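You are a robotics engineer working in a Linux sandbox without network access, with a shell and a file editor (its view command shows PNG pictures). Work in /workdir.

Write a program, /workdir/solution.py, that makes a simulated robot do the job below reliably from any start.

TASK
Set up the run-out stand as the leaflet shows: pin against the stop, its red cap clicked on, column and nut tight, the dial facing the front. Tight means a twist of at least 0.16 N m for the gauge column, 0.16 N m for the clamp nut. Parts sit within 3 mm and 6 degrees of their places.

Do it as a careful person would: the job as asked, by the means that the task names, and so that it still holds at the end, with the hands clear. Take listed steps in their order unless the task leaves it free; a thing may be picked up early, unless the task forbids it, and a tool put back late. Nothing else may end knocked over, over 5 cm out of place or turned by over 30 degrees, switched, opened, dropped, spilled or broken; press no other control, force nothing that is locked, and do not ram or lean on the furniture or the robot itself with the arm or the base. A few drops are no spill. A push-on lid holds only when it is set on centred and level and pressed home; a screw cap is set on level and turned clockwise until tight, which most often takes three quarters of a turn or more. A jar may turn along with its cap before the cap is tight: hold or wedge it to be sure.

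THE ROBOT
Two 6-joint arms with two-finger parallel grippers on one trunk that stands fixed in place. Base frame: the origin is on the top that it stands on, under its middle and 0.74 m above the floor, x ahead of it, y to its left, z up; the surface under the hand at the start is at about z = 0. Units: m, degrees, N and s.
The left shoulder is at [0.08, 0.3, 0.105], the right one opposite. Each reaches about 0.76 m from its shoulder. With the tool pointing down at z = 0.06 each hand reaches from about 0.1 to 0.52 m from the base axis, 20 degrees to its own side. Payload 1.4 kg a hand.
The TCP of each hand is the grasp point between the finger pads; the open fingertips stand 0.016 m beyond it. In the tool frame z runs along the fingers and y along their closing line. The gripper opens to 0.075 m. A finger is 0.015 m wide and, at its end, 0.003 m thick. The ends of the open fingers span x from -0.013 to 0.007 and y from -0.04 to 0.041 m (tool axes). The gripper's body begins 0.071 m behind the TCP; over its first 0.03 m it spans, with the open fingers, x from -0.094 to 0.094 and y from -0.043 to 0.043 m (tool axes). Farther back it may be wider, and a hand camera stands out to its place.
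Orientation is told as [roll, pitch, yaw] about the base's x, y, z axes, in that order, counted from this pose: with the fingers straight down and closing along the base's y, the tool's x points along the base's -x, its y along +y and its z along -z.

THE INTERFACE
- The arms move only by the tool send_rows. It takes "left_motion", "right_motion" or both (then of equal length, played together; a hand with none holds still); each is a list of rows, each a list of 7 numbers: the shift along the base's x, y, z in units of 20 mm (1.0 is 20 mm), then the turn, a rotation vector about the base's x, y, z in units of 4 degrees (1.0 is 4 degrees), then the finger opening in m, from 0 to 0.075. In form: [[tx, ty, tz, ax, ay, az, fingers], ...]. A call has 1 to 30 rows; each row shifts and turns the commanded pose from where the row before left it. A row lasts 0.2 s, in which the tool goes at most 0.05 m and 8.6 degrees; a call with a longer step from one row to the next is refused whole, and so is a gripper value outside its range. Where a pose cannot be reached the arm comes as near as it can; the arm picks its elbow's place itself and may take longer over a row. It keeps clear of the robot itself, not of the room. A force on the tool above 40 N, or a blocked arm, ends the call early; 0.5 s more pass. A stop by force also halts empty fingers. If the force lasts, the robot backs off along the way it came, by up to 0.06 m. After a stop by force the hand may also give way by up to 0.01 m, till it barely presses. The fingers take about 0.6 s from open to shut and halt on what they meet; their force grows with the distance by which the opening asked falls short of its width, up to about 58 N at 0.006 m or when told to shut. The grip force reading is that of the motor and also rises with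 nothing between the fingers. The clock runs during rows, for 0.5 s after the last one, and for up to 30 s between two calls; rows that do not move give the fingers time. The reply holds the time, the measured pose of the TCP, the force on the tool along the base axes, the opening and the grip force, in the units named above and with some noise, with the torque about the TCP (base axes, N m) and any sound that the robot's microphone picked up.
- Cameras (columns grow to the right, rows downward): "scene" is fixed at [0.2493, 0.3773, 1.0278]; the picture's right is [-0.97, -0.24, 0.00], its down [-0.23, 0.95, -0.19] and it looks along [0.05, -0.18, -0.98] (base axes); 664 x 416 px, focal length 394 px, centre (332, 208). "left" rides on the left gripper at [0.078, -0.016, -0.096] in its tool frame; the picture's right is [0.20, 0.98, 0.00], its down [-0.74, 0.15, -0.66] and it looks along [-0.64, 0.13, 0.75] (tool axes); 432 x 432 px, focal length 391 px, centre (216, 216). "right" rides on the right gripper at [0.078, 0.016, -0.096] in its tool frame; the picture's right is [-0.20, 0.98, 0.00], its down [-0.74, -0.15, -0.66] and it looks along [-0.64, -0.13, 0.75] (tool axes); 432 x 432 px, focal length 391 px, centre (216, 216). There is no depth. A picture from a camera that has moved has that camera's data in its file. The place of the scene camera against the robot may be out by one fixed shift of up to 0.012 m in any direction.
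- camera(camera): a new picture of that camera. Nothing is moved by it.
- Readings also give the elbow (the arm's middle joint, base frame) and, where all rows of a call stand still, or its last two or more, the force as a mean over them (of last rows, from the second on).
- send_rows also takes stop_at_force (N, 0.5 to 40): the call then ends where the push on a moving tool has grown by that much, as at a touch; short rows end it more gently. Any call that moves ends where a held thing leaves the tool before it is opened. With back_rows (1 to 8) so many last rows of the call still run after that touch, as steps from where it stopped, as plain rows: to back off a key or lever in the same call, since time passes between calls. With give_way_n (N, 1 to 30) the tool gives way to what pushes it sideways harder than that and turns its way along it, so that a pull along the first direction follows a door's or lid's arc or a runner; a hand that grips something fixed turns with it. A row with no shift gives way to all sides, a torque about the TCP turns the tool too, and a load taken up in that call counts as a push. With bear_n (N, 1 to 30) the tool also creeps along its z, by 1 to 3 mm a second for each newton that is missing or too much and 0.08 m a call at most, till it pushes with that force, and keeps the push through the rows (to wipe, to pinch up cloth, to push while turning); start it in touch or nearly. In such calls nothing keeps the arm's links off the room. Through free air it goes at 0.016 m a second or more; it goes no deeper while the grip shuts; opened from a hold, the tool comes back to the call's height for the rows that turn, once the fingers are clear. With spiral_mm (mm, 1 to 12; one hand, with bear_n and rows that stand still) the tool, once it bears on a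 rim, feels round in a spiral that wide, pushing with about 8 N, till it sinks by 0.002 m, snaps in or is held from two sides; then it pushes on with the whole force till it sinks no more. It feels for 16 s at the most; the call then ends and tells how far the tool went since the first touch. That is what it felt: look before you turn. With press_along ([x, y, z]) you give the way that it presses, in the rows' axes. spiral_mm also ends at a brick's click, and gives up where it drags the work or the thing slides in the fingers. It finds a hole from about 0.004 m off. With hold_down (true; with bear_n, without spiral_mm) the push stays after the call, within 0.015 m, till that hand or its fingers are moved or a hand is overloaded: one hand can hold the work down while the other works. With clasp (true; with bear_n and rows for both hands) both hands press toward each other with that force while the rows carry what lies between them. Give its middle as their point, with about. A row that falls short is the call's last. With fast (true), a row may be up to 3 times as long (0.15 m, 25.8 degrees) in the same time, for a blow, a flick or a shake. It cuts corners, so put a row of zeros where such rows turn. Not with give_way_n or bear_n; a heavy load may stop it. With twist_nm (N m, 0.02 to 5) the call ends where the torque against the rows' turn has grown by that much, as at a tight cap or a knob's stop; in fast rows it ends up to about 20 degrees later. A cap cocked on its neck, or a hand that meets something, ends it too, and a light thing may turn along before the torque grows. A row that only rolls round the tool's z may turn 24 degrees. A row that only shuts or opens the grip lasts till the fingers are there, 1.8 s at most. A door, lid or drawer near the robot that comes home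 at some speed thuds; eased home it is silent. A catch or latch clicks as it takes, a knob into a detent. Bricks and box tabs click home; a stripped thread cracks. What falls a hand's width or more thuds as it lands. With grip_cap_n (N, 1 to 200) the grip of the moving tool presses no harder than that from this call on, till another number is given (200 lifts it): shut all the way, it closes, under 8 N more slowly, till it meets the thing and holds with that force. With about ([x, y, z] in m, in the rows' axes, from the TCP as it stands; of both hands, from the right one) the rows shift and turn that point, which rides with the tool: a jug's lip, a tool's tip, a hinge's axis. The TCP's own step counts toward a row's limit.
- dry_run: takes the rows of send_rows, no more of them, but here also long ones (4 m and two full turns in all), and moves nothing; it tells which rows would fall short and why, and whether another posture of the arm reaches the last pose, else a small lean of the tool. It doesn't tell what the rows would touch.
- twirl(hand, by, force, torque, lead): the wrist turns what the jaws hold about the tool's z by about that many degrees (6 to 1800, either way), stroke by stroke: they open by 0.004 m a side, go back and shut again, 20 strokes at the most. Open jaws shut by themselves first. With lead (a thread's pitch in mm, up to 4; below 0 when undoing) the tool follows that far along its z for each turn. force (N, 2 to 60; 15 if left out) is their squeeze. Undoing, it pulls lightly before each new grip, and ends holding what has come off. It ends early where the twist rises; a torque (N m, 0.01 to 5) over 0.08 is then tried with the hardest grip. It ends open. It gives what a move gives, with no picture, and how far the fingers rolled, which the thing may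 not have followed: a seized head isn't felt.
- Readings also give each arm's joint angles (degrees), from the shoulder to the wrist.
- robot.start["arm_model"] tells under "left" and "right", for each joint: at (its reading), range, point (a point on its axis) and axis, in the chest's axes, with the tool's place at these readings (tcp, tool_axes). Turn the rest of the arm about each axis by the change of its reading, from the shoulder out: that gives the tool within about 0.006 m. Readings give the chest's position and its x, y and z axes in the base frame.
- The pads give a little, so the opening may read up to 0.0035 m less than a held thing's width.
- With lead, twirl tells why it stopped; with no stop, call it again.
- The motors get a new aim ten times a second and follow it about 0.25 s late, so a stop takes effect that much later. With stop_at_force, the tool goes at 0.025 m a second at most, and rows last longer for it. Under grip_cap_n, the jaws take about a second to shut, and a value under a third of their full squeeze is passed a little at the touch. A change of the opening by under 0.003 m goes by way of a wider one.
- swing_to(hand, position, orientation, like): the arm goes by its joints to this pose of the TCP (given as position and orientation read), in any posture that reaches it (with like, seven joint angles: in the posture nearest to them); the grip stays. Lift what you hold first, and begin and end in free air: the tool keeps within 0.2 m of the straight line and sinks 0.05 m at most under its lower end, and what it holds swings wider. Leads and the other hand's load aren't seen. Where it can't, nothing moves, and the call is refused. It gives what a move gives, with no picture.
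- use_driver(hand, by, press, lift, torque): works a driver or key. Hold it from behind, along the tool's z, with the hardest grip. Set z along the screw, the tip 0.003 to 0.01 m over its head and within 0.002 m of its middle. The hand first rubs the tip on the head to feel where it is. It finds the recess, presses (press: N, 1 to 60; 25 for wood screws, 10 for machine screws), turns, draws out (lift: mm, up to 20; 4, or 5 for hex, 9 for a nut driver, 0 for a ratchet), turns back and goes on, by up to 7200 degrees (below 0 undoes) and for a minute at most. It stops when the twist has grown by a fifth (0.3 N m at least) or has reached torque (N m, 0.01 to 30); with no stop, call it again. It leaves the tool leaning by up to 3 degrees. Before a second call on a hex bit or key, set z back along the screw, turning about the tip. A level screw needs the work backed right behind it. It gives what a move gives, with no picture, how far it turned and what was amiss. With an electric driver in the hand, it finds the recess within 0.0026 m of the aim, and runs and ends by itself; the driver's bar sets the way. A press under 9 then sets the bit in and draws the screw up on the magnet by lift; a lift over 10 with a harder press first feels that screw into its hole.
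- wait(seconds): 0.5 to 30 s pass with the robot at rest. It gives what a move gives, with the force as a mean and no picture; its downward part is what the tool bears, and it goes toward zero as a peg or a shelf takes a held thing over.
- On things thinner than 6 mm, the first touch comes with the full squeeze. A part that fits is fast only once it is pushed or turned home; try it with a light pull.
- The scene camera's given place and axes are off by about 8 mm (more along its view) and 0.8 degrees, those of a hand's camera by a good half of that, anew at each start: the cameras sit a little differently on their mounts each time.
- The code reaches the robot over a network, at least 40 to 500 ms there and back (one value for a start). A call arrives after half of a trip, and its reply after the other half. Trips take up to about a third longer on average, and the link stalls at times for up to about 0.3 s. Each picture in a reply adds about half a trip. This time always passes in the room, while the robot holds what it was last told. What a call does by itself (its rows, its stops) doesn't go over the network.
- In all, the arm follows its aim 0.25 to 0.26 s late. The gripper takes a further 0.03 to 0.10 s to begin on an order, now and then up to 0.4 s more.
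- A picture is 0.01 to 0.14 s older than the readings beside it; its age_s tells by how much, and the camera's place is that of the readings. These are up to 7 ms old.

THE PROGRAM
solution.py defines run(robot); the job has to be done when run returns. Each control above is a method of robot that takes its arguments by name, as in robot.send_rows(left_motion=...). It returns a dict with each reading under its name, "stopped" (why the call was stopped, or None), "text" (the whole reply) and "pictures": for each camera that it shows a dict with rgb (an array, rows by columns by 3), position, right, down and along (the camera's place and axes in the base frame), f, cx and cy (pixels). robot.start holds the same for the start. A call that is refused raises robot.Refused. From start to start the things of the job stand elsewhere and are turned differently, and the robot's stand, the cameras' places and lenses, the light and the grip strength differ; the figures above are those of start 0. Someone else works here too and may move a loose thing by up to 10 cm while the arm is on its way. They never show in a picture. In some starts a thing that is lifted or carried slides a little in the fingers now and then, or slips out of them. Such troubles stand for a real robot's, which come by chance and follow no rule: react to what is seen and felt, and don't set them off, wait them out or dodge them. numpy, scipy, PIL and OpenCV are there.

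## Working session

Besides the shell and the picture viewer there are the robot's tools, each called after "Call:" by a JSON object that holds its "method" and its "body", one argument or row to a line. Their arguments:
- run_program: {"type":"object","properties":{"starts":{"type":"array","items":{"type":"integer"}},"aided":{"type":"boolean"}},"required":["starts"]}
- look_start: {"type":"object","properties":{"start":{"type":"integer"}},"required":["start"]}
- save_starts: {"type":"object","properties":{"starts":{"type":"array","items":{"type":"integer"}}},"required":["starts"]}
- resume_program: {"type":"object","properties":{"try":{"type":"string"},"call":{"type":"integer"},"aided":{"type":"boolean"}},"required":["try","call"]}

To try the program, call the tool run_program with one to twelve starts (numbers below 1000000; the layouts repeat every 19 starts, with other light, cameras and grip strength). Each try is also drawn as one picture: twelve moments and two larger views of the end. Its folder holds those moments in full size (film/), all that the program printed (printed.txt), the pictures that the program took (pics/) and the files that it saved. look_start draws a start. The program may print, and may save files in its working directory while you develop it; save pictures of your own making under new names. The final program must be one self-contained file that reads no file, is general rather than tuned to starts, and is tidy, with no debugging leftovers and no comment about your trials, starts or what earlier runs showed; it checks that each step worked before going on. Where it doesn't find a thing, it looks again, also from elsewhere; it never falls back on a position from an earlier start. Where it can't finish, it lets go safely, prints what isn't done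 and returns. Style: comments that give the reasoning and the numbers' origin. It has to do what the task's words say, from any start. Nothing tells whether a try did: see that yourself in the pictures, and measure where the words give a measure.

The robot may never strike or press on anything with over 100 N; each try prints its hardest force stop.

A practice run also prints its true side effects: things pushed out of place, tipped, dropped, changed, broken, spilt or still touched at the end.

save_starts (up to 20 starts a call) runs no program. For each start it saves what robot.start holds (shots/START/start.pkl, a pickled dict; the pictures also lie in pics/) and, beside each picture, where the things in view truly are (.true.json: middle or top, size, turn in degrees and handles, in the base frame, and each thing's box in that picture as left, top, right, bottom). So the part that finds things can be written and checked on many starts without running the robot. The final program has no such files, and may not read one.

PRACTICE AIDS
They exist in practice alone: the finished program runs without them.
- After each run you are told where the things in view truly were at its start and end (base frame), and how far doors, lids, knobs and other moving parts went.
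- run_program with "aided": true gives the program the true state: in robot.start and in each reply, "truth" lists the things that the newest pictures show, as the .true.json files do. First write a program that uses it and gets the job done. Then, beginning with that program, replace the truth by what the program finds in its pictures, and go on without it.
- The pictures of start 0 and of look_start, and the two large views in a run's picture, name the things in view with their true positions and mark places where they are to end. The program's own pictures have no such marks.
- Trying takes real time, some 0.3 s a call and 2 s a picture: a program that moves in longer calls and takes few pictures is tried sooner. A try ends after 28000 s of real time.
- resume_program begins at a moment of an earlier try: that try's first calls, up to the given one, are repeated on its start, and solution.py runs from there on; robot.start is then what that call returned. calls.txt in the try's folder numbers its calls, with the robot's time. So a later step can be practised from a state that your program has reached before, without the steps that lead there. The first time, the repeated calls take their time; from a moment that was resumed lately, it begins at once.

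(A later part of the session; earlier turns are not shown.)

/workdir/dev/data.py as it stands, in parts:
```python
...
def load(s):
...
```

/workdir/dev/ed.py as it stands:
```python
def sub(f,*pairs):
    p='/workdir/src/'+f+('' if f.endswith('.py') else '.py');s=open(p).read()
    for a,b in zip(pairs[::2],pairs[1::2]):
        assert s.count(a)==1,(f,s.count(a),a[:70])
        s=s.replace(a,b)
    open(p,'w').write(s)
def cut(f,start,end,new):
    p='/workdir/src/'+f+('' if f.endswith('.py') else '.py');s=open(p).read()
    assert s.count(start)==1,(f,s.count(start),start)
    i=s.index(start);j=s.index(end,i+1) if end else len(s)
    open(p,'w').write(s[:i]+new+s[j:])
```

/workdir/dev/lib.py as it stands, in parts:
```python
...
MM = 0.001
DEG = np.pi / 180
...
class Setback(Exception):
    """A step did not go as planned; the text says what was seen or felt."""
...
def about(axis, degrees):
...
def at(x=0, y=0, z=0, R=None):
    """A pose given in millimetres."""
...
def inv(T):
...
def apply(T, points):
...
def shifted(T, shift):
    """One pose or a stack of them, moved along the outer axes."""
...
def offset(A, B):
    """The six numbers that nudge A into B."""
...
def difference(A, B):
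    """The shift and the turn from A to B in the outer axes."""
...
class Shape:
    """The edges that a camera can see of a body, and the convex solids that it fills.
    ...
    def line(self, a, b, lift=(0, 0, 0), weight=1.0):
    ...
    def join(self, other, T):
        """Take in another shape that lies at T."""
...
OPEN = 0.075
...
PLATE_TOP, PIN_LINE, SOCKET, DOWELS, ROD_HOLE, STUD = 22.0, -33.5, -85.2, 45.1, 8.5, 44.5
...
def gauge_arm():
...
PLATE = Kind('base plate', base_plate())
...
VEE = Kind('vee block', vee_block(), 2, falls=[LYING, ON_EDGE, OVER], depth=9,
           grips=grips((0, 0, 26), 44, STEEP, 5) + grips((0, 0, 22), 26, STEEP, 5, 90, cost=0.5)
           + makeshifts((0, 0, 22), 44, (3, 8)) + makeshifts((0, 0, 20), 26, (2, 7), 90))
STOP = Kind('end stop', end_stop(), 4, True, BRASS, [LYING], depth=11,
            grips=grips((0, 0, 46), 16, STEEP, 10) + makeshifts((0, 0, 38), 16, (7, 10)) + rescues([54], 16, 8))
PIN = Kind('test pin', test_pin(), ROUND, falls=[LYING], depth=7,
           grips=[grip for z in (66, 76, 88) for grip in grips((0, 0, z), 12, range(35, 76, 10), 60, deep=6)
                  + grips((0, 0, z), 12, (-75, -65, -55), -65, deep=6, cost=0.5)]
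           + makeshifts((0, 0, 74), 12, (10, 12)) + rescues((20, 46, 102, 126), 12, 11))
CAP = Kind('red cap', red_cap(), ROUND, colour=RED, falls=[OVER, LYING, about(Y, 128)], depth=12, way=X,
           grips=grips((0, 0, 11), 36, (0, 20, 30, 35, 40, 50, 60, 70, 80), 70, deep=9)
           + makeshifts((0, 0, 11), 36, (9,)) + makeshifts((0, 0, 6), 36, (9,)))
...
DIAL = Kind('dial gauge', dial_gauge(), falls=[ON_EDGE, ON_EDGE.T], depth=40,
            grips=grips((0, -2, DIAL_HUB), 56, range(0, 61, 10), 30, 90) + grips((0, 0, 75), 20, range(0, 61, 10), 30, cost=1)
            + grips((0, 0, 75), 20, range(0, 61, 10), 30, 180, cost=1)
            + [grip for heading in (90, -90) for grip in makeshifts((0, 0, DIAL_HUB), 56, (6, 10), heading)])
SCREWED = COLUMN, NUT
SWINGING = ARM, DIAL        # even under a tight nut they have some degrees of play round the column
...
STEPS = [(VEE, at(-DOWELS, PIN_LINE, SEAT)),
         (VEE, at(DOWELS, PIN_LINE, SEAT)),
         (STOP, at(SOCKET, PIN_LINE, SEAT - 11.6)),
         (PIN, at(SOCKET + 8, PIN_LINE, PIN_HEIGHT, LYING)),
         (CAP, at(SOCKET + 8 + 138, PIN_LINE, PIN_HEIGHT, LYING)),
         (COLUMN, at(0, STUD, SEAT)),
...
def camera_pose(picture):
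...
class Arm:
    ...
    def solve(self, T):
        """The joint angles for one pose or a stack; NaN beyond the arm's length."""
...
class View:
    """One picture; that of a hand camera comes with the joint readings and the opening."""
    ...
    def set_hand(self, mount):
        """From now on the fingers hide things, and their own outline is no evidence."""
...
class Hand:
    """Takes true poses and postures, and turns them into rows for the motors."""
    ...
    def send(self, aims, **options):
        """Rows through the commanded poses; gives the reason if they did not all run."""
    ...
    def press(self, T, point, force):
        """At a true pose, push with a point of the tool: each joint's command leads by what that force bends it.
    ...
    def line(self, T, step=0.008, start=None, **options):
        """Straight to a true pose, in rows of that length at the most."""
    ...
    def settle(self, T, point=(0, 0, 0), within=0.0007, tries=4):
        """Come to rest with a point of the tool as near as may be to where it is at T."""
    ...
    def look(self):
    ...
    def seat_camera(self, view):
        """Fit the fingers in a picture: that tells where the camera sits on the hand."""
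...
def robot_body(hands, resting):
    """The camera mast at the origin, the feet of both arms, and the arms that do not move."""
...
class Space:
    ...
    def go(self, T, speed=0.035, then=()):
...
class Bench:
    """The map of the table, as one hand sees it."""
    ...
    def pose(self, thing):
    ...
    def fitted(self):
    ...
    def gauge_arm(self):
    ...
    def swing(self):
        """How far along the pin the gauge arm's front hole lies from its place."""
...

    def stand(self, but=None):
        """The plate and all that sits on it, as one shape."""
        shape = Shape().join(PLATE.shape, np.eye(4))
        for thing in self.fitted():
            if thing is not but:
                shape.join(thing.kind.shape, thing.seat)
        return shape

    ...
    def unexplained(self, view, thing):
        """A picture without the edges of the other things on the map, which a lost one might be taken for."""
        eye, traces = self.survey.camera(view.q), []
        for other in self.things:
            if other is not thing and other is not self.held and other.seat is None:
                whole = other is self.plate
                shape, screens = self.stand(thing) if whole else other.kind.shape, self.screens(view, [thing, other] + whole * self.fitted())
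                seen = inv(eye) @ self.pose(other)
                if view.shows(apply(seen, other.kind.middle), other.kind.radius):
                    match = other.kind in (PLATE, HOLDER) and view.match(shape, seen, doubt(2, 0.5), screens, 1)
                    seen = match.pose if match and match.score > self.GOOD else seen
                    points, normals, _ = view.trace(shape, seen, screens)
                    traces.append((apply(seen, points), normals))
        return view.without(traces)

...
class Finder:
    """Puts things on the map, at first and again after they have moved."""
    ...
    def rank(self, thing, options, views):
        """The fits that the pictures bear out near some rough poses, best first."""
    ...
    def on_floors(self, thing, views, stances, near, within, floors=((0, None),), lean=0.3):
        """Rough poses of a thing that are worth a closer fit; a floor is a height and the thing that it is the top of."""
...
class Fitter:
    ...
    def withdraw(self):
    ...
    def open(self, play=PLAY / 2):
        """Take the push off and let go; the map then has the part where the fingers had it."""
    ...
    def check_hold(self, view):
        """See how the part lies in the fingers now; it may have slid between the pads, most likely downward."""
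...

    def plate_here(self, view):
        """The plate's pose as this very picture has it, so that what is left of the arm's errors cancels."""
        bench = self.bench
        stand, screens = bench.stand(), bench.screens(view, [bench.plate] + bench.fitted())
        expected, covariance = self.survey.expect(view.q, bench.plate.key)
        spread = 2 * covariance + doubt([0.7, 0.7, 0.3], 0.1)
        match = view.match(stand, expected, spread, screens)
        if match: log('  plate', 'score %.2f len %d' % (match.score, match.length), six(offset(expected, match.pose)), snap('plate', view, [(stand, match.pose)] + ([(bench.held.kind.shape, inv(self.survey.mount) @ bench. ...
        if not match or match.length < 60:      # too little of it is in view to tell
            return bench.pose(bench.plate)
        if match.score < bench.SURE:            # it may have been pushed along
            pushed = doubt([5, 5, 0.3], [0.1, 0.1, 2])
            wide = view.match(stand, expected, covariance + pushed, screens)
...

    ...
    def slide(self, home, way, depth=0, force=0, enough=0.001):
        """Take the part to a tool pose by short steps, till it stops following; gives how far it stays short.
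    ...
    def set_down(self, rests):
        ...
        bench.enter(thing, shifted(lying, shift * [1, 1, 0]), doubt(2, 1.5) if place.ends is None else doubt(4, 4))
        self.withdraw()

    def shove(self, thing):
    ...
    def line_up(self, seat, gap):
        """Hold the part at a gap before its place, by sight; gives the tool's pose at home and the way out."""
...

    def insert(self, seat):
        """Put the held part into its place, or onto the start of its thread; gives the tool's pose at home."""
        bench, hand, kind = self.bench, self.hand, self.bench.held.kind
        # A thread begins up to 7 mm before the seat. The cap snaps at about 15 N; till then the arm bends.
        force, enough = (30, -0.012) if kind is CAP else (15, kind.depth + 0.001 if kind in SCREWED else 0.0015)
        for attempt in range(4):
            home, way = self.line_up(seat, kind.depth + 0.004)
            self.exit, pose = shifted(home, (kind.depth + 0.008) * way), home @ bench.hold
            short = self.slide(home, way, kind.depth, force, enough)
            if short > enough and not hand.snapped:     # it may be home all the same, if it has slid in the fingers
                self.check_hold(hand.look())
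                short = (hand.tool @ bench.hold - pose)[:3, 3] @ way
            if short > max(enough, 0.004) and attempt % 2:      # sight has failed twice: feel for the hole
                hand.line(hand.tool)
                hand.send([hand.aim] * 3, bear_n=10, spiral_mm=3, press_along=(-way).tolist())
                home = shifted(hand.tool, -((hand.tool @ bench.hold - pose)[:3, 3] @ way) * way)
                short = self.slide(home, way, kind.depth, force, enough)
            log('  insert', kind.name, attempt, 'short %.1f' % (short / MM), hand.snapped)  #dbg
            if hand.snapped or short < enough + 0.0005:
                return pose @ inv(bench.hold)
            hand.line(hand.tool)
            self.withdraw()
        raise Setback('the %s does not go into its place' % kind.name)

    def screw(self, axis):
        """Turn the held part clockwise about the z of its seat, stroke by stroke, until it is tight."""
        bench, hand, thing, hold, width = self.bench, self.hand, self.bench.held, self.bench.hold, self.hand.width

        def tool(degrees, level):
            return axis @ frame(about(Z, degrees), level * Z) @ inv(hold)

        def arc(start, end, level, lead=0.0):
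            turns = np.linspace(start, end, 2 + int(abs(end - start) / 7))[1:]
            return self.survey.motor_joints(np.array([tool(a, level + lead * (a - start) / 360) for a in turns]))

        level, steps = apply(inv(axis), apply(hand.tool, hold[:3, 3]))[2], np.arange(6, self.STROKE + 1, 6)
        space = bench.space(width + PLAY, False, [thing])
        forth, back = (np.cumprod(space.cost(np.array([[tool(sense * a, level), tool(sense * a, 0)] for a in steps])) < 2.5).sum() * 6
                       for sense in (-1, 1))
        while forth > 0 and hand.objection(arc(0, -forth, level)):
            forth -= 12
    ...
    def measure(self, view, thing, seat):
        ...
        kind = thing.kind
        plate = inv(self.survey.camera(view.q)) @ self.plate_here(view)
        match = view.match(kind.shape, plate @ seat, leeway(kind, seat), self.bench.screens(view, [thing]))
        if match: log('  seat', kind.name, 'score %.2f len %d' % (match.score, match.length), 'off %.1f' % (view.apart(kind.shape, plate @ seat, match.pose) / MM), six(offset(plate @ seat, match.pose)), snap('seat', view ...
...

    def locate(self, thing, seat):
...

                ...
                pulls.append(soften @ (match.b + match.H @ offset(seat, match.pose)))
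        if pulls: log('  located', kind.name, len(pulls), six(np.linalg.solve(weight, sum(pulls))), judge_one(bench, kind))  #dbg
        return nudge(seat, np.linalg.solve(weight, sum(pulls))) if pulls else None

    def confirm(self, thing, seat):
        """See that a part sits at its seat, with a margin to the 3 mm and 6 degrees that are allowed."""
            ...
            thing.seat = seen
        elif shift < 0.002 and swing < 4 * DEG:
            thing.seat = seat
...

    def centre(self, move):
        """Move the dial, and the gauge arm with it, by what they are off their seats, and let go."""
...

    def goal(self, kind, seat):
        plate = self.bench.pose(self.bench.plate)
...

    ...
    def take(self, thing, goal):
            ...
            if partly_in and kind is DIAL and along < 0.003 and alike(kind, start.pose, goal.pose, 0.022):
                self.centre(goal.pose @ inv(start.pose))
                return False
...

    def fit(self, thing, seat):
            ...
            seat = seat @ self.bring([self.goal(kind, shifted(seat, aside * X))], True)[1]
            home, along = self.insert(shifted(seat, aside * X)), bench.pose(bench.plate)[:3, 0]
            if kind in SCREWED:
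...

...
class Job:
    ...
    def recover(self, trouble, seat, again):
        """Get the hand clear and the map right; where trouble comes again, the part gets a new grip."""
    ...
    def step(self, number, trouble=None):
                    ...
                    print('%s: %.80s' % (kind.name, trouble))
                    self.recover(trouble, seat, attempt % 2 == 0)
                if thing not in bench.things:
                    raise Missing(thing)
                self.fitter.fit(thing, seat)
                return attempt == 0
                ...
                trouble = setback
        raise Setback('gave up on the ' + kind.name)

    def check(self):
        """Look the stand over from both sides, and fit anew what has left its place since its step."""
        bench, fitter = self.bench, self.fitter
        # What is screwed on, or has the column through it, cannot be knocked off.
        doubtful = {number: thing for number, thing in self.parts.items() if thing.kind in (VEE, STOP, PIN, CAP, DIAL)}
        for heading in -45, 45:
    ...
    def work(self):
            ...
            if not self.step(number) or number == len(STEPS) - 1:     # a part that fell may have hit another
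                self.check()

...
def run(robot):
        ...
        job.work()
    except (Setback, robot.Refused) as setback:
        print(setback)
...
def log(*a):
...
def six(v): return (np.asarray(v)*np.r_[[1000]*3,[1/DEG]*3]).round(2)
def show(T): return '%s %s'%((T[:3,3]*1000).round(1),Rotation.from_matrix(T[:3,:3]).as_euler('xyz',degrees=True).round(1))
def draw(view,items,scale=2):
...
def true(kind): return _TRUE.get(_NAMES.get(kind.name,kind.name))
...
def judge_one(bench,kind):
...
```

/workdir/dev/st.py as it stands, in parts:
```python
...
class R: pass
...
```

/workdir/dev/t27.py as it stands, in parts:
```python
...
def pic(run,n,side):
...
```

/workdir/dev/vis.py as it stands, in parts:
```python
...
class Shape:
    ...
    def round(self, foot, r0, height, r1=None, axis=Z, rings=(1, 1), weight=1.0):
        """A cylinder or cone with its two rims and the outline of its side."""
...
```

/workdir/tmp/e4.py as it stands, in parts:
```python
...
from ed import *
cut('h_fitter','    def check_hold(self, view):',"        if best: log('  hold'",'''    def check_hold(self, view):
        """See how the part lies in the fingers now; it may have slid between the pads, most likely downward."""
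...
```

```bash
cd /workdir; cat > tmp/e5.py <<'E'
import sys; sys.path.insert(0,'dev')
from ed import *
cut('h_fitter','    def insert(self, seat):','    def screw(self, axis):','''    def insert(self, seat):
        """Put the held part into its place, or onto the start of its thread; gives the tool's pose at home."""
        bench, hand, kind = self.bench, self.hand, self.bench.held.kind
        enough = kind.depth + 0.001 if kind in SCREWED else 0.0015      # a thread begins up to 7 mm before the seat
        for attempt in range(4):
            home, way = self.line_up(seat, kind.depth + 0.004)
            self.exit, pose = shifted(home, (kind.depth + 0.008) * way), home @ bench.hold
            short = self.slide(home, way, kind.depth, 15, enough)
            if short > enough:      # it may be home all the same, if it has slid in the fingers
                self.check_hold(hand.look())
                short = (hand.tool @ bench.hold - pose)[:3, 3] @ way
            if short > max(enough, 0.004) and attempt % 2:      # sight has failed twice: feel for the hole
                hand.line(hand.tool)
                hand.send([hand.aim] * 3, bear_n=10, spiral_mm=3, press_along=(-way).tolist())
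                home = shifted(hand.tool, -((hand.tool @ bench.hold - pose)[:3, 3] @ way) * way)
                short = self.slide(home, way, kind.depth, 15, enough)
            log('  insert', kind.name, attempt, 'short %.1f' % (short / MM), hand.snapped)  #dbg
            if short < enough + 0.0005:
                return pose @ inv(bench.hold)
            hand.line(hand.tool)
            self.withdraw()
        raise Setback('the %s does not go into its place' % kind.name)

    def click_on(self, seat):
        """Push the cap over the pin's end until it snaps.

        The camera looks down on it and so tells its height worst; that is tried out in steps of the chamfer's width.
        """
        hand, depth = self.hand, CAP.depth
        for steps in (0, 1, -1), (-2, 2, 0, -3):
            seen, way = self.line_up(seat, depth + 0.004)
            for step in steps:
                home = shifted(seen, (0.0007 + 0.0025 * step) * Z)      # the hand sinks a little as it advances
                self.exit = shifted(home, (depth + 0.008) * way)
                hand.settle(shifted(home, (depth + 0.003) * way), self.bench.hold[:3, 3])
                # A hard push against the pin's face would only lever the stop out of its socket.
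                entered = self.slide(home, way, depth, 10, 0.003) < 0.003
                if entered and not hand.snapped:        # it snaps at about 15 N; till then the arm bends
                    self.slide(home, way, 0, 25, -0.012)
                log('  insert red cap', step, entered, hand.snapped)  #dbg
                if hand.snapped:
                    return
                hand.line(shifted(hand.tool, 0.004 * way))
                if entered:
                    raise Setback('the cap does not click')
        raise Setback('the cap does not go over the pin')

''')
cut('h_fitter','    def centre(self, move):','    def goal(self, kind, seat):','''    def centre(self, goal):
        """Swing the gauge arm by the dial in it, till the tool is at a pose, and let go.

        The wrist is so soft that it takes a slowly growing push to overcome the arm's friction.
        """
        bench, hand, arm = self.bench, self.hand, self.bench.gauge_arm()
        stem, along = apply(bench.hold, 0.032 * Z), bench.pose(bench.plate)[:3, 0]      # where it sits in the hole

        def ahead():
            return (apply(goal, stem) - apply(hand.tool, stem)) @ along

        goal, sense = shifted(goal, (hand.tool - goal)[2, 3] * Z), np.sign(ahead())
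        for force in np.arange(0, 6, 0.25):
            log('     centre %.2f ahead %.1f' % (force, ahead() / MM), six(difference(goal, hand.tool)))  #dbg
            if sense * ahead() < 0.0002:
                break
            hand.press(goal, stem, sense * force * along)
        arm.seat = at(0, STUD, 0, about(Z, -np.arcsin(bench.swing() / MM / (STUD - PIN_LINE)) / DEG)) @ at(0, -STUD) @ arm.seat
        self.open()

''')
cut('h_fitter','''            home, along = self.insert(shifted''','''        self.withdraw()
        self.confirm(thing, seat)''','''            home = self.click_on(seat) if kind is CAP else self.insert(shifted(seat, aside * X))
            along = bench.pose(bench.plate)[:3, 0]
            if kind in SCREWED:
                self.screw(home @ bench.hold)
            elif kind is DIAL:
                self.centre(shifted(home, -aside * along))
            else:
                if kind is PIN:
                    self.slide(shifted(hand.tool, -aside * along), along, 0, 5, -0.006)
                self.open()
''')
sub('h_fitter','self.centre(goal.pose @ inv(start.pose))','self.centre(goal.pose @ inv(bench.hold))',
'''    def plate_here(self, view):
        """The plate's pose as this very picture has it, so that what is left of the arm's errors cancels."""
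        bench = self.bench
        stand, screens = bench.stand(), bench.screens(view, [bench.plate] + bench.fitted())
''','''    def plate_here(self, view, but=()):
        """The plate's pose as this very picture has it, so that what is left of the arm's errors cancels."""
        bench, parts = self.bench, [thing for thing in self.bench.fitted() if thing.kind not in but]
        stand, screens = bench.stand(parts), bench.screens(view, [bench.plate, *parts])
''','@ self.plate_here(view)\n        match','@ self.plate_here(view, SWINGING)\n        match',
'elif shift < 0.002 and swing','elif shift < (0.0015 if kind is DIAL else 0.002) and swing',
"six(np.linalg.solve(weight, sum(pulls))), judge_one(bench, kind))","six(np.linalg.solve(weight, sum(pulls))), judge_one(bench, kind), [t[1] for k in SCREWED for t in true(k) or []])")
sub('f_bench','''    def stand(self, but=None):
        """The plate and all that sits on it, as one shape."""
        shape = Shape().join(PLATE.shape, np.eye(4))
        for thing in self.fitted():
            if thing is not but:
                shape.join(thing.kind.shape, thing.seat)
''','''    def stand(self, parts=None):
        """The plate and some or all of the parts on it, as one shape."""
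        shape = Shape().join(PLATE.shape, np.eye(4))
        for thing in self.fitted() if parts is None else parts:
            shape.join(thing.kind.shape, thing.seat)
''','shape, screens = self.stand(thing) if whole else other.kind.shape, self.screens(view, [thing, other] + whole * self.fitted())',
'''parts = [part for part in self.fitted() if whole and part is not thing]
                shape, screens = self.stand(parts) if whole else other.kind.shape, self.screens(view, [thing, other, *parts])''')
sub('i_job','''                    self.recover(trouble, seat, attempt % 2 == 0)
''','''                    self.recover(trouble, seat, attempt % 2 == 0)
                    if not bench.held and not (isinstance(trouble, Missing) or kind is DIAL and attempt < 3):
                        self.check(number)
''',"raise Setback('gave up on the ' + kind.name)","raise GivenUp('gave up on the ' + kind.name)",
'''    def check(self):
        """Look the stand over from both sides, and fit anew what has left its place since its step."""''',
'''    def check(self, steps):
        """Look the stand over from both sides, and fit anew what has left its place since one of the first steps."""''',
"doubtful = {number: thing for number, thing in self.parts.items() if thing.kind in (VEE, STOP, PIN, CAP, DIAL)}",
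"doubtful = {number: self.parts[number] for number in range(steps) if STEPS[number][0] in (VEE, STOP, PIN, CAP, DIAL)}",
"                self.check()","                self.check(number + 1)","except (Setback, robot.Refused) as","except (Setback, GivenUp, robot.Refused) as")
sub('i_job',"if not bench.held and not (isinstance(trouble, Missing) or kind is DIAL and attempt < 3):\n                        self.check(number)","if not bench.held and not isinstance(trouble, Missing):     # the mishap may have upset other parts\n                        self.check(number)")
E
python tmp/e5.py; grep -n 'stand(' src/*.py; grep -n -B1 -A4 '^class \(Setback\|Missing\|Dropped\|Cornered\)' src/*.py
```

```text
src/f_bench.py:60:    def stand(self, parts=None):
src/f_bench.py:145:                shape, screens = self.stand(parts) if whole else other.kind.shape, self.screens(view, [thing, other, *parts])
src/f_bench.py:157:        shape = self.stand() if whole else thing.kind.shape
src/h_fitter.py:244:        stand, screens = bench.stand(parts), bench.screens(view, [bench.plate, *parts])
src/a_geometry.py-19-
src/a_geometry.py:20:class Setback(Exception):
src/a_geometry.py-21-    """A step did not go as planned; the text says what was seen or felt."""
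src/a_geometry.py-22-
src/a_geometry.py-23-
src/a_geometry.py:24:class Missing(Setback):
src/a_geometry.py-25-    """A thing is not where the map has it."""
src/a_geometry.py-26-
src/a_geometry.py-27-    def __init__(self, thing):
src/a_geometry.py-28-        super().__init__('the %s is not where it was' % thing.kind.name)
--
src/a_geometry.py-31-
src/a_geometry.py:32:class Cornered(Setback):
src/a_geometry.py-33-    """The fingers cannot get round a thing where it lies."""
src/a_geometry.py-34-
src/a_geometry.py-35-    def __init__(self, thing):
src/a_geometry.py-36-        super().__init__('no grip on the %s is within reach' % thing.kind.name)
--
src/a_geometry.py-39-
src/a_geometry.py:40:class Dropped(Setback):
src/a_geometry.py-41-    """The fingers have lost what they held."""
src/a_geometry.py-42-
src/a_geometry.py-43-
src/a_geometry.py-44-# ---------------------------------------------------------------- poses
```

```bash
cd /workdir; cat src/g_finder.py
```

```text
# ---------------------------------------------------------------- finding things

def guesses(view, eye, kind, stances, floor, known, wanted, count=5):
    """Rough poses of a thing that lies on a level floor, where a picture shows something not yet known.

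    wanted tells for points whether the thing's middle may be there. Gives (score, pose, how rough in metres).
    """
    free = cv2.dilate(view.cover(known, inv(eye)) | view.blind, np.ones((7, 7))) == 0
    paint = (free & (view.colours == kind.colour)).astype(np.float32)
    seeds = cv2.blur(paint, (9, 9)) > 0.3
    if not floor:       # the room beyond the mat is grey too
        seeds &= cv2.blur((view.colours == MAT).astype(np.float32), (31, 31)) > 0.2
    rows, columns = np.nonzero(seeds)
    height = floor + np.mean([apply(stance, kind.middle)[2] for stance, _ in stances])
    rays = view.rays(np.c_[columns, rows]) @ eye[:3, :3].T
    spots = eye[:3, 3] + rays * ((eye[2, 3] - height) / np.maximum(-rays[:, 2:], 1e-3))
    spots = spots[wanted(spots)] if len(spots) else spots
    found = []
    while len(spots) > 8:       # patch by patch, as the outline changes with the side from which it is seen
        patch = np.linalg.norm(spots - spots[0], axis=1) < 2 * kind.radius + 0.03
        seeds, spots = spots[patch], spots[~patch]
        if len(seeds) > 8:
            found += _search_patch(view, eye, kind, stances, floor, seeds, view.field * free[..., None], paint)
    best = []
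    for guess in sorted(found, key=lambda guess: -guess[0]):
        if len(best) < count and not any(alike(kind, guess[1], other[1], 3 * guess[2]) for other in best):
            best.append(guess)
    return best


def _search_patch(view, eye, kind, stances, floor, seeds, field, paint):
    """The best place near the seeds for each stance and heading, by the picture's edges and colour."""
    to_camera, centre = inv(eye), seeds.mean(0) * [1, 1, 0] + floor * Z
    pixel = apply(to_camera, centre)[2] / view.f
    step = max(1.8 * pixel, kind.radius / 16)
    field, paint = (cv2.GaussianBlur(image, (0, 0), 0.75 * step / pixel) for image in (field, paint))
    # Steel shows its colour only in places, so the middle may lie some way from any seed.
    reach = round(0.6 * kind.radius / step)
    cells = ((seeds - centre)[:, :2] / step).round().astype(int)
    corner = cells.min(0) - reach
    grid = np.zeros(cells.max(0) - corner + reach + 1, np.uint8)
    grid[tuple((cells - corner).T)] = 1
    cells = np.argwhere(cv2.dilate(grid, cv2.getStructuringElement(cv2.MORPH_ELLIPSE, (2 * reach + 1,) * 2))) + corner
    shifts = np.c_[cells * step, np.zeros(len(cells))]
    seen_shifts = (shifts @ eye[:3, :3]).astype(np.float32)[:, None]
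    found = []
    for stance, period in stances:
        across = np.linalg.norm(apply(stance, kind.shape.edges[:, :3])[:, :2], axis=1).max()
        for heading in np.arange(0, period, 1.5 * step / across / DEG) if period > 360 / ROUND else [0]:
            pose = frame(about(Z, heading), centre) @ stance
            points, normals, weights = (a[::1 + len(a) // 90] for a in view.silhouette(kind.shape, to_camera @ pose))
            edge = apply(to_camera @ pose, points).astype(np.float32)
            inside = (0.6 * edge[::6] + 0.4 * apply(to_camera @ pose, kind.middle)).astype(np.float32)
            scores = agreement(field, view.pixels(edge + seen_shifts), normals, weights)
            scores += 0.1 * sample(paint, view.pixels(inside + seen_shifts)).mean(1)
            found.append((scores.max(), shifted(pose, shifts[scores.argmax()]), step))
    return found


def alike(kind, A, B, within):
    """Whether two poses of a thing put all its points in the same places, but for its symmetry."""
    D = inv(A) @ B @ kind.turns
    shift = np.linalg.norm(D[:, :3, :3] @ kind.middle + D[:, :3, 3] - kind.middle, axis=1)
    swing = np.sqrt(np.maximum(0, 3 - np.trace(D[:, :3, :3], axis1=1, axis2=2))) - 0.13 * (len(kind.turns) >= ROUND)
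    return (shift + kind.radius * np.maximum(swing, 0)).min() < within


def right_colours(view, kind, seen):
    """Whether a thing at a pose in the camera's frame has its own colour.

    A dial shows its white face or its dark back, the cap its plain top or its dark hole.
    """
    if kind is DIAL:
        hub = apply(seen, MM * DIAL_HUB * Z)
        front = unit(hub) @ seen[:3, 1]
        disc = apply(seen, MM * np.array([(x, -9.6 * np.sign(front), DIAL_HUB + z) for x in (-12, 12) for z in (-12, 12)]))
        if abs(front) < 0.25 or not view.shows(hub, -0.02) or sample(view.blind, view.pixels(disc)[None]).any():
            return True
        light = np.median(view.tone[(view.colours == MAT) | (view.blind == 0)])
        return (np.median(sample(view.tone, view.pixels(disc)[None])) > 0.9 * light) == (front > 0)
    if kind is CAP and abs(unit(seen[:3, 3]) @ seen[:3, 2]) > 0.5:
        open_end = seen[:3, 3] @ seen[:3, 2] > 0
        face = [(x, y, 0 if open_end else 16.6) for x, y in ((0, 0), (10, 0), (-10, 0), (0, 10), (0, -10))]
        middle, *round_it = sample(view.tone[..., 0].copy(), view.pixels(apply(seen, MM * np.array(face)))[None])[0]
        if (middle < 0.7 * np.median(round_it)) != open_end:
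            return False
    colours = view.colours[view.cover(kind.shape, seen) > view.blind]
    return kind.colour == GREY or (colours == kind.colour).sum() > 0.35 * len(colours)


def in_scene(view, kind, known, feet):
    """The best fit of a large thing in the scene camera's picture, if it is a sure one."""
    eye, fits = camera_pose(view.picture), []

    def wanted(spots):
        return (spots[:, 0] > 0) & (np.linalg.norm(spots[:, None] - feet, axis=2).min(1) < 0.3 + 1.8 * kind.radius)

    for _, pose, rough in guesses(view, eye, kind, kind.stances, 0, known, wanted, 8):
        fits.append(view.match(kind.shape, inv(eye) @ pose, doubt([rough / MM, rough / MM, 8], [0.8, 0.8, 3]),
                               Shape().fill(known, inv(eye)), 2))
    fits = [(fit.score * fit.length / (fit.length + 60), fit.pose) for fit in fits if fit]
    belief, seen = max(fits, key=lambda fit: fit[0], default=(0, None))
    log('scene', kind.name, '%.2f' % belief)  #dbg
    if belief > Bench.GOOD:
        pose = eye @ seen
        return frame(about(Z, bearing(pose[:3, 0])), pose[:3, 3] * [1, 1, 0])


# belief: the share of its edge that was found, less for a part view; pairs: of views and matches, best first.
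Fit = namedtuple('Fit', 'belief pose option pairs')


class Finder:
    """Puts things on the map, at first and again after they have moved."""
    REACH = 0.66        # farther from its foot the arm can take nothing up
    # Joints 2 to 6 for looking round with the hand well above the parts: by the foot, mid-table and far out.
    CLOSE, NEAR, FAR = DEG * np.array([-35, 100, 99, -10, 110]), Hand.DRAWN_IN, DEG * np.array([-5, 74, 99, 0, 0])

    def __init__(self, bench, middle):
        self.bench, self.hand, self.survey = bench, bench.hand, bench.survey
        self.heading = bearing(middle - self.hand.arm.foot)

    def _fit(self, view, thing, pose, covariance):
        return view.match(thing.kind.shape, inv(self.survey.camera(view.q)) @ pose,
                          covariance + self.survey.view_doubt(view.q, pose), self.bench.screens(view, [thing]), 2)

    def _best_views(self, views, thing, pose):
        """Up to three pictures that show most of a thing at a pose, and largest."""
        def worth(view):
            seen = inv(self.survey.camera(view.q)) @ pose
            if not view.shows(apply(seen, thing.kind.middle), thing.kind.radius):
                return 0
            return view.trace(thing.kind.shape, seen, self.bench.screens(view, [thing]))[2].sum() / np.linalg.norm(seen[:3, 3])

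        worths = [worth(view) for view in views]
        return [views[i] for i in np.argsort(worths)[::-1][:3] if worths[i] > 0.3 * max(worths)]

    def rank(self, thing, options, views):
        """The fits that the pictures bear out near some rough poses, best first."""
        kind, fits = thing.kind, []
        for pose, covariance in options:
            showing = self._best_views(views, thing, pose)
            first = showing and self._fit(showing[0], thing, pose, covariance)
            if not first or first.score < Bench.GOOD - 0.05:
                continue
            fitted = self.survey.camera(showing[0].q) @ first.pose
            if any(alike(kind, fitted, fit.pose, 0.002) for fit in fits):
                continue
            # The other pictures have to show it at a pose that agrees with the first.
            left = np.linalg.inv(np.linalg.inv(covariance) + 0.05 * first.H) + self.survey.view_doubt(showing[0].q, fitted)
            matches = [first] + [self._fit(view, thing, fitted, left) for view in showing[1:]]
            pairs = sorted([pair for pair in zip(showing, matches) if pair[1]], key=lambda pair: -pair[1].score)
            # A short piece of edge fits nearly anywhere, so it takes a good part of the whole to convince.
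            found = sum(m.score * m.length * (1 if right_colours(view, kind, m.pose) else 0.6) for view, m in pairs)
            belief = found / (sum(m.length for _, m in pairs) + 0.2 * View.silhouette(kind.shape, first.pose)[2].sum())
            belief -= 0.06 * sum(other is thing and alike(kind, fitted, phantom, 0.008) for other, phantom in self.bench.phantoms)
            fits.append(Fit(belief - 0.03 * (fitted[2, 2] < 0.9), fitted, (pose, covariance), pairs))
        fits.sort(key=lambda fit: -fit.belief)
        log(' rank', kind.name, len(views), len(options), [round(float(fit.belief), 2) for fit in fits[:4]], fits and show(fits[0].pose))  #dbg
        return [fit for fit in fits if fit.belief > Bench.GOOD - 0.05]

    def choose(self, thing, options_in, views, least):
        """Put a thing on the map where the pictures show it; options_in gives rough poses for some pictures.

        What is faint, cut off or far away may be something else, so the hand goes and takes a closer look.
        """
        def convinces(fit, least):
            return fit.belief > least and min(np.linalg.norm(match.pose[:3, 3]) for _, match in fit.pairs) < 0.47

        def ranked(views, *options):
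            views = [self.bench.unexplained(view, thing) for view in views]
            return self.rank(thing, [*options, *options_in(views)], views)

        fits, seen = ranked(views), []
        best = fits[0] if fits and convinces(fits[0], 0.64) else None
        for fit in fits:
            middle = apply(fit.pose, thing.kind.middle)
            if not best and len(seen) < 2 and all(np.linalg.norm(middle - other) > 0.05 for other in seen):
                seen.append(middle)
                close = list(filter(None, [self.bench.inspect(middle, side, 40, 0.19 + thing.kind.radius) for side in (-40, 40)]))
                views += close
                closer = ranked(close, fit.option) if close else [fit]
                best = closer[0] if closer and convinces(closer[0], least) else None
        if best:
            (view, match), *others = best.pairs
            self.bench.enter(thing, *best.option)
            self.survey.add(thing.key, view.q, match)
            log('  found', thing.kind.name, (1000 * apply(best.pose, thing.kind.middle)).round(), 'TRUE', true(thing.kind), snap(thing.kind.name, view, [(thing.kind.shape, match.pose)]))  #dbg
            for view, _ in others:
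                self.bench.sight(view, thing)
            if thing.kind in TELLTALES and not self.bench.sunk(thing):
                self.orient(thing, best.pairs)
        return bool(best)

    def orient(self, thing, pairs):
        """Make sure which way round a part lies, if need be by a close look at each end."""
        bench, pose, reverse = self.bench, self.bench.pose(thing), TELLTALES[thing.kind][1]
        evidence, end = sum(bench.way_round(view, thing, match.pose) for view, match in pairs), TELLTALES[thing.kind][0].edges[-1, :3]
        for heading, turned in itertools.product((0, 60), (pose, pose @ reverse)):
            log('  way round', thing.kind.name, '%.1f' % evidence)  #dbg
            view = abs(evidence) < 15 and bench.inspect(apply(turned, end), heading, 25, 0.17)
            match = view and bench.sight(view, thing, bench.FAINT)
            evidence += bench.way_round(view, thing, match.pose) if match else 0
        if evidence < 0:
            bench.enter(thing, bench.pose(thing) @ reverse, doubt(2, 1))

    def on_floors(self, thing, views, stances, near, within, floors=((0, None),), lean=0.3):
        """Rough poses of a thing that are worth a closer fit; a floor is a height and the thing that it is the top of."""
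        found, options = [], []
        for floor, under in floors:
            def wanted(spots, floor=floor, under=under):
                ok = np.linalg.norm((spots - near)[:, :2], axis=1) < within
                if under:
                    ok &= under.kind.shape.distance(apply(inv(self.bench.pose(under)), spots * [1, 1, 0] + 0.8 * floor * Z)) < 0
                return ok

            known = self.bench.obstacles([thing, under])
            for view in views:
                found += guesses(view, self.survey.camera(view.q), thing.kind, stances, floor, known, wanted, 4 + len(stances))
        for _, pose, rough in sorted(found, key=lambda guess: -guess[0]):
            if len(options) < 8 + 3 * len(stances) and not any(alike(thing.kind, pose, other, 2 * rough) for other, _ in options):
                spread = doubt([1.5 * rough / MM, 1.5 * rough / MM, 0.3 + 0.6 * lean], [lean, lean, 4])
                to_part = carried(frame(pose[:3, :3], -pose[:3, :3] @ thing.kind.middle))
                options.append((pose, to_part @ spread @ to_part.T))
        return options

    def in_holder(self, thing):
        """The poses that a part can have in its hole of the holder, whichever way round that stands."""
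        if thing.kind not in HOLES:
            return []
        x, z = HOLES[thing.kind]
        return [(holder @ turn @ at(x, 0, z, about(Z, heading)), doubt([2, 2, 0.5], [1, 1, 8]))
                for holder in self.bench.poses(HOLDER) for turn in HOLDER.turns
                for heading in (range(0, 360, 30) if thing.kind is DIAL else [0])]

    def upright(self, thing, views, least):
        """Search for a thing that stands as it was laid out."""
        def options_in(views):
            return self.in_holder(thing) or self.on_floors(thing, views, thing.kind.stances[:1], self.hand.arm.foot, self.REACH)

        return self.choose(thing, options_in, views, least)

    def anyhow(self, thing, views, near, within, least, hints=(), lean=0.3):
        """Search for a thing that may lie on any side, on the table, the plate or the holder."""
        stances, floors = thing.kind.stances[thing.kind in HOLES:], [(0, None)]
        for kind, top in ((PLATE, SEAT), (HOLDER, HOLDER_TOP)) if thing.kind.grips else ():
            floors += [(MM * top, other) for other in self.bench.loose(kind)]

        def options_in(views):
            return [*hints, *self.in_holder(thing), *self.on_floors(thing, views, stances, near, within, floors, lean)]

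        return self.choose(thing, options_in, views, least)

    def sweep(self, posture):
        """Pictures of all the table that the arm can work on; each overlaps two thirds of the last."""
        headings, views = self.heading + np.arange(-72, 73, 18), []
        for heading in headings[::1 if self.hand.q[0] < self.heading * DEG else -1]:
            if self.bench.space().reach(np.r_[heading * DEG, posture]):
                views.append(self.bench.wide_look())
        return views

    def note_spots(self, views):
        """Where a part may be put down: bare mat in some picture, or where a part stands now."""
        bench, disc = self.bench, np.array([0.012 * r * about(Z, a)[:, 0] for r in range(4) for a in range(0, 360, 30)])
        bench.spots = [bench.pose(thing)[:3, 3] * [1, 1, 0] for thing in bench.things if thing.kind.grips and not bench.sunk(thing)]
        for r, heading in itertools.product((0.23, 0.28, 0.33), self.heading + np.arange(-90, 91, 6)):
            spot = self.hand.arm.foot + r * about(Z, heading)[:, 0]
            for view in views:
                seen = apply(inv(self.survey.camera(view.q)), spot + disc)
                if view.shows(seen[0], -0.045) and (view.colours[tuple(view.pixels(seen).astype(int).T[::-1])] == MAT).all():
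                    bench.spots.append(spot)
                    break

    def first(self):
        """Find everything, and learn the arm's errors on the way; False if the work is not for this arm."""
        bench, hand = self.bench, self.hand
        for gap in 0.02, 0.045, OPEN:
            hand.grip(gap)
            hand.seat_camera(hand.look())
        bench.unsure = Shape().block((-900, -900, 0), (900, 900, 95))       # the column is the tallest on the table
        views, scene = self.sweep(self.NEAR), bench.scene()
        if not self.upright(bench.plate, views[len(views) // 2 - 1:][:3], bench.SURE):
            views += self.sweep(self.FAR)
            if not self.upright(bench.plate, views, bench.SURE):
                return False
        if np.linalg.norm(bench.pose(bench.plate)[:3, 3] - hand.arm.foot) > 0.44:
            return False
        for view, thing in itertools.product(views, bench.loose(LEAFLET)):
            bench.sight(view, thing)
        # Large things go first, so that small ones are not taken for their corners.
        kinds = [HOLDER, STOP, SLEEVE, CAP, ARM, VEE, VEE, COLUMN, NUT, PIN, DIAL, ROD] + [LEAFLET] * (not bench.loose(LEAFLET))
        missing = [Thing(kind) for kind in kinds]
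        missing = [thing for thing in missing if thing.kind in HOLES or not self.upright(thing, views, bench.SURE)]
        for holder in bench.poses(HOLDER):
            bench.unsure.fill(Shape().block((-88, -35, 0), (88, 35, 165)), holder)
            views += filter(None, [bench.inspect(holder[:3, 3] + 0.08 * Z, heading, 55, 0.27) for heading in (-35, 35)])
        missing = [thing for thing in missing if thing.kind not in HOLES or not self.upright(thing, views, bench.GOOD - 0.05)]
        for posture in self.CLOSE, self.FAR:
            if missing:
                more = self.sweep(posture)
                missing = [thing for thing in missing if not self.upright(thing, more, bench.SURE)]
                views += more
        missing = [thing for thing in missing if not self.upright(thing, views, bench.GOOD)]
        for thing in missing:
            if thing.kind is not LEAFLET and not self.anyhow(thing, views, hand.arm.foot, self.REACH, bench.GOOD):
                self.again(thing, bench.pose(bench.plate))
        bench.unsure = Shape()
        self.calibrate(scene)
        self.note_spots(views)
        return True

    def calibrate(self, scene):
        """See the plate from seven sides, which tells the errors of all joints apart; then place the scene camera."""
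        bench = self.bench
        for heading, slant, distance, y in ((0, 35, 0.26, 0), (70, 35, 0.22, 0), (60, 55, 0.16, 20), (0, 10, 0.2, 0),
                                            (0, 60, 0.18, -33), (-60, 55, 0.16, 20), (-90, 35, 0.2, 0)):
            view = bench.inspect(apply(bench.pose(bench.plate), MM * np.array([0, y, SEAT])), heading, slant, distance)
            if view and not bench.sight(view, bench.plate):
                self.again(bench.plate, bench.pose(bench.plate))
                scene = bench.scene()
        log('errors', self.survey.errors / DEG, six(offset(self.hand.nominal, self.survey.mount)))  #dbg
        eye, plate = camera_pose(scene.picture), bench.pose(bench.plate)
        match = scene.match(PLATE.shape, inv(eye) @ plate, doubt([20, 20, 10], [0.6, 0.6, 2]), bench.solids([bench.plate], eye))
        if match and match.score > bench.SURE:
            bench.scene_eye = plate @ inv(match.pose)
        if match: log('scene eye', '%.2f' % match.score, six(offset(inv(eye) @ plate, match.pose)))  #dbg

    def again(self, thing, last, hints=()):
        """Find a thing that has been moved or has fallen: first round its last pose, then everywhere."""
        bench, near, views = self.bench, last[:3, 3] * [1, 1, 0], []
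        riders = {other: inv(last) @ bench.pose(other) for other in bench.things if thing.kind is HOLDER and bench.sunk(other)}
        riders.update({other: other.seat for other in bench.fitted() if thing is bench.plate})
        tall = max(corners[:, 2].max() for corners in thing.kind.shape.corners) if thing.kind not in HOLES else 0.03
        bench.unsure = Shape().lathe([(130, 0, 0), (130, tall / MM, 0)], near / MM)
        bench.things = [other for other in bench.things if other is not thing and other not in riders]
        for other, pose in riders.items():
            bench.unsure.fill(other.kind.shape, last @ pose)
        hints = [(pose, doubt(2.5, 3)) for pose in hints]

        def found():
            for sides in (-30, 30), (-80, 80, 0):
                views.extend(filter(None, [bench.inspect(near + 0.02 * Z, side, 35 if side else 10, 0.28) for side in sides]))
                if self.anyhow(thing, views, near, 0.17, bench.SURE, hints):
                    return True
            if self.anyhow(thing, views, near, 0.17, bench.SURE, lean=8):
                return True
            views.extend(self.sweep(self.CLOSE) + self.sweep(self.NEAR) + self.sweep(self.FAR))
            return self.anyhow(thing, views, self.hand.arm.foot, self.REACH, bench.GOOD, hints, 5)

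        try:
            if not found():
                raise Setback('the %s is not to be found' % thing.kind.name)
        finally:
            log('  truly', true(thing.kind)); keep(bench, thing, views, last, hints)  #dbg
            bench.things += riders
            bench.unsure = Shape()
        for other, pose in riders.items():
            if other.seat is None:
                self.choose(other, lambda _, other=other: self.in_holder(other), views, bench.FAINT)
```

```bash
cd /workdir; python - <<'E'
import sys; sys.path.insert(0,'dev')
from ed import *
sub('a_geometry','''    """The fingers have lost what they held."""
''','''    """The fingers have lost what they held."""


class GivenUp(Exception):
    """A step has failed too often."""
''')
E
cut -c1-190 runs/024_start9/log.txt | head -40; ls runs/024_start9/pics | grep png | tr '\n' ' '; ls runs/024_start9/*.jpg; grep -n -A75 '^class Survey' src/c_arm.py
```

```text
[  11] scene leaflet 0.63
[  22] scene base plate 0.71
[  22] arm left [0.29 0.2  0.  ] [499.2 -36.    0. ] [   0.     0.  -130.6]
[ 123]  rank base plate 3 10 [0.6, 0.6, 0.54, 0.42] [285.6 210.4  -2. ] [  -0.8   -0.5 -127.8]
[ 193]  rank base plate 2 11 [0.47, 0.46, 0.4, 0.37] [279.4 210.7  -6.1] [  -1.7   -2.4 -132.3]
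[ 193]    no route [-96.  -5.  74.  99.   0.   0.]
[ 424]  rank base plate 17 11 [0.6] [285.6 210.4  -2. ] [  -0.8   -0.5 -127.8]
[ 488]  rank base plate 2 9 [0.52, 0.48, 0.47] [282.9 212.6  -8.1] [  -1.8   -2.8 -131.8]
[ 488] arm right [0.29 0.2  0.  ] [499.2 -36.    0. ] [   0.     0.  -130.6]
[ 626]  rank base plate 3 11 [0.49, 0.48, 0.43, 0.42] [300.1 285.8  14.6] [   0.3    1.1 -125.3]
[ 628]    no route [ 50.  42.  36.  71. -37. 107.]
[ 628]    no route [ 52.  43.  32.  82. -32. -16.]
[ 630]    no route [ 64.  40.  31.  82.  -4. -76.]
[ 632]    no route [ 58.  35.  43.  74. -16. -77.]
[ 633]    no route [ 58.  42.  29.  85. -19. -36.]
[ 634]    no route [ 54.  28.  62.  58. -26. -36.]
[ 635]    no route [ 59.  48.  21.  89. -24. -96.]
[ 636]    no route [ 55.  42.  40.  78. -35. -58.]
[ 650]    no route [119.  -5.  74.  99.   0.   0.]
[ 650]    no route [101.  -5.  74.  99.   0.   0.]
[ 651]    no route [83. -5. 74. 99.  0.  0.]
[ 665]    no route [-7. -5. 74. 99.  0.  0.]
[ 721]  rank base plate 14 11 [0.56, 0.49] [302.1 279.9  25.8] [  -1.8    1.8 -120.7]
[ 752]  rank base plate 2 11 [] []
[ 760] END ['vee block', 'vee block', 'end stop', 'test pin', 'red cap', 'gauge column', 'height sleeve', 'guide rod', 'gauge arm', 'clamp nut', 'dial gauge'] t=279 
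000_left.png 000_right.png 000_scene.png 004_scene.png 007_left.png 009_left.png 011_left.png 015_left.png 018_left.png 022_left.png 025_left.png 029_left.png 032_left.png 036_left.png 039_left.png 043_left.png 044_scene.png 048_left.png 052_left.png 056_left.png 060_left.png 063_left.png 067_left.png 070_left.png 074_left.png 077_left.png 080_left.png 085_left.png 089_left.png 092_right.png 094_right.png 096_right.png 099_right.png 103_right.png 106_right.png 109_right.png 112_right.png 116_right.png 119_right.png 123_right.png 126_right.png 127_scene.png 131_right.png 134_right.png 137_right.png 141_right.png 144_right.png 148_right.png 151_right.png 155_scene.png 156_right.png 75:class Survey:
76-    """Least squares over all sightings, for the arm's errors and the things' places together.
77-
78-    The errors are an offset of each joint, a sag of the three hinges that grows with the
79-    lever of what hangs on them, and the camera's seat on the hand.
80-    """
81-    PLAY = 0.12 * DEG       # what stays unexplained in each joint from one posture to the next
82-    USUAL = DEG * np.array([0, 0, 0, 0, 0, 0, 0.45, 1.5, 1.5])
83-    # An offset of the first joint would only turn the whole map, so it is held at zero.
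84-    SPREAD = DEG * np.array([0.01, 0.7, 0.7, 3, 3, 3, 0.5, 0.7, 0.7])
85-
86-    def __init__(self, arm, mount):
87-        self.arm, self.mount = arm, mount
88-        self.errors = self.USUAL.copy()
89-        self.mount_prior = (mount, doubt(4, 0.4))
90-        self.poses, self.priors, self.sightings = {}, {}, []
91-        self.adjust(1)
92-
93-    @staticmethod
94-    def effect(q):
95-        """How the nine error terms enter the six joints."""
96-        reach = np.sin(np.cumsum(q[..., 1:4], -1)) * [1.0, 0.63, 0.3]      # each link's share of the load
97-        lever = np.cumsum(reach[..., ::-1], -1)[..., ::-1] - [1.0, 0.6, 0]   # counted from mid-table
98-        E = np.zeros(q.shape + (9,))
99-        E[..., range(6), range(6)] = 1
100-        E[..., [1, 2, 3], [6, 7, 8]] = lever
101-        return E
102-
103-    def true_joints(self, q):
104-        return q + self.effect(q) @ self.errors
105-
106-    def motor_joints(self, T):
107-        """The readings at which the tool truly is at T."""
108-        true = q = self.arm.solve(T)
109-        for _ in range(2):
110-            q = true - self.effect(q) @ self.errors
111-        return q
112-
113-    def tool(self, q):
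114-        return self.arm.chain(self.true_joints(q))[0]
115-
116-    def camera(self, q):
117-        return self.tool(q) @ self.mount
118-
119-    def _linearise(self, q, pose):
120-        """The pose in the camera's frame, and how it changes with the errors and with play."""
121-        tool, axes, points = self.arm.chain(self.true_joints(q))
122-        R, seen = pose[:3, :3], inv(tool @ self.mount) @ pose
123-        joints = -np.c_[np.cross(axes, pose[:3, 3] - points) @ R, axes @ R].T
124-        play = joints @ joints.T * self.PLAY ** 2 + doubt(0.2, 0.15)
125-        return seen, np.c_[joints @ self.effect(q), -carried(seen)], play
126-
127-    def _columns(self, key):
128-        return np.r_[:15, 15 + 6 * list(self.poses).index(key) + np.arange(6)]
129-
130-    def expect(self, q, key):
131-        """Where the camera should see a thing, with the covariance of that."""
132-        seen, J, play = self._linearise(q, self.poses[key])
133-        J, columns = np.c_[J, np.eye(6)], self._columns(key)
134-        return seen, J @ self.covariance[np.ix_(columns, columns)] @ J.T + play
135-
136-    def view_doubt(self, q, pose):
137-        """The covariance that the arm's errors alone give to the sight of a pose."""
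138-        _, J, play = self._linearise(q, pose)
139-        return J @ self.covariance[:15, :15] @ J.T + play
140-
141-    def place(self, key, pose, covariance):
142-        self.poses[key], self.priors[key] = pose, (pose, covariance)
143-        self.adjust(1)
144-
145-    def add(self, key, q, match):
146-        soften = np.linalg.inv(np.eye(6) + match.H @ self._linearise(q, self.poses[key])[2])
147-        self.sightings.append((key, q, match.pose, soften @ match.H, soften @ match.b))
148-        self.adjust(2)
149-
150-    def adjust(self, rounds):ls: cannot access 'runs/024_start9/*.jpg': No such file or directory
```

```bash
cd /workdir; ls shots/9 shots/9/pics; cat > dev/t28.py <<'E'
from t27 import *
run='024_start9'
r=R();r.start=pickle.load(open('/workdir/shots/9/start.pkl','rb'))
hands=[Hand(r,x) for x in('left','right')];h,idle=hands;idle.q=np.r_[idle.q[0],Hand.DRAWN_IN]
def view(n,gap=OPEN):
    p=pic(run,n,'left');h.read=camera_pose(p)@inv(h.nominal);h.q=h.arm.solve(h.read)
    v=View(p,h.q,gap);v.set_hand(h.survey.mount);return v
for n,g in ((7,.02),(9,.045),(11,.0748)): print(h.seat_camera(view(n,g)),six(offset(h.nominal,h.survey.mount)))
b=Bench(h,robot_body(hands,[idle]));f=Finder(b,np.array([.29,.2,0]))
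sw=[view(n) for n in (15,18,22,25,29,32,36,39,43)];cl=[view(n) for n in (48,52)];cl2=[view(n) for n in (85,89)]
if __name__=='__main__':
    fits=f.rank(b.plate,f.on_floors(b.plate,sw[3:6],PLATE.stances[:1],h.arm.foot,f.REACH),sw[3:6])
    for fit in fits:
        print(round(fit.belief,2),show(fit.pose),[(round(m.score,2),int(m.length)) for v,m in fit.pairs])
    fit=fits[0];ims=[draw(v,[(PLATE.shape,m.pose)])[::-1,::-1] for v,m in fit.pairs]
    c=f.rank(b.plate,[fit.option,*f.on_floors(b.plate,cl,PLATE.stances[:1],h.arm.foot,f.REACH)],cl)
    for fit in c:
        print(round(fit.belief,2),show(fit.pose),[(round(m.score,2),int(m.length)) for v,m in fit.pairs])
    ims=ims[:2]+[draw(v,[(PLATE.shape,m.pose)])[::-1,::-1] for v,m in c[0].pairs]
    cv2.imwrite('/workdir/tmp/m.png',cv2.resize(np.vstack([np.hstack(ims[:2]),np.hstack(ims[2:4])]),None,fx=.75,fy=.75,interpolation=cv2.INTER_AREA))
E
python dev/build.py --lib; cd tmp; python ../dev/t28.py
```

```text
shots/9:
pics
start.pkl

shots/9/pics:
000_left.json
000_left.png
000_left.true.json
000_right.json
000_right.png
000_right.true.json
000_scene.json
000_scene.png
000_scene.true.json
True [-0.62 -8.12  2.56 -0.19 -0.17  0.16]
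True [-0.41 -8.18  3.   -0.27 -0.26  0.26]
True [-0.4  -8.13  3.51 -0.25 -0.28  0.23]
0.78 [287.8 212.4  -5.5] [  -2.4   -1.6 -128.3] [(np.float64(0.89), 247), (np.float64(0.85), 289), (np.float64(0.8), 319)]
0.6 [285.9 210.6  -1. ] [   0.1   -0.9 -127.8] [(np.float64(0.88), 246), (np.float64(0.55), 321), (np.float64(0.55), 254)]
0.53 [288.2 212.   -6.4] [ 2.2  2.6 51.1] [(np.float64(0.6), 236), (np.float64(0.58), 294), (np.float64(0.55), 294)]
0.42 [279.3 208.3   4.3] [ 1.6  2.9 50.8] [(np.float64(0.52), 213), (np.float64(0.45), 285), (np.float64(0.41), 303)]
0.41 [279.2 208.6  -3. ] [   0.2   -1.5 -130.9] [(np.float64(0.48), 287), (np.float64(0.44), 257)]
```

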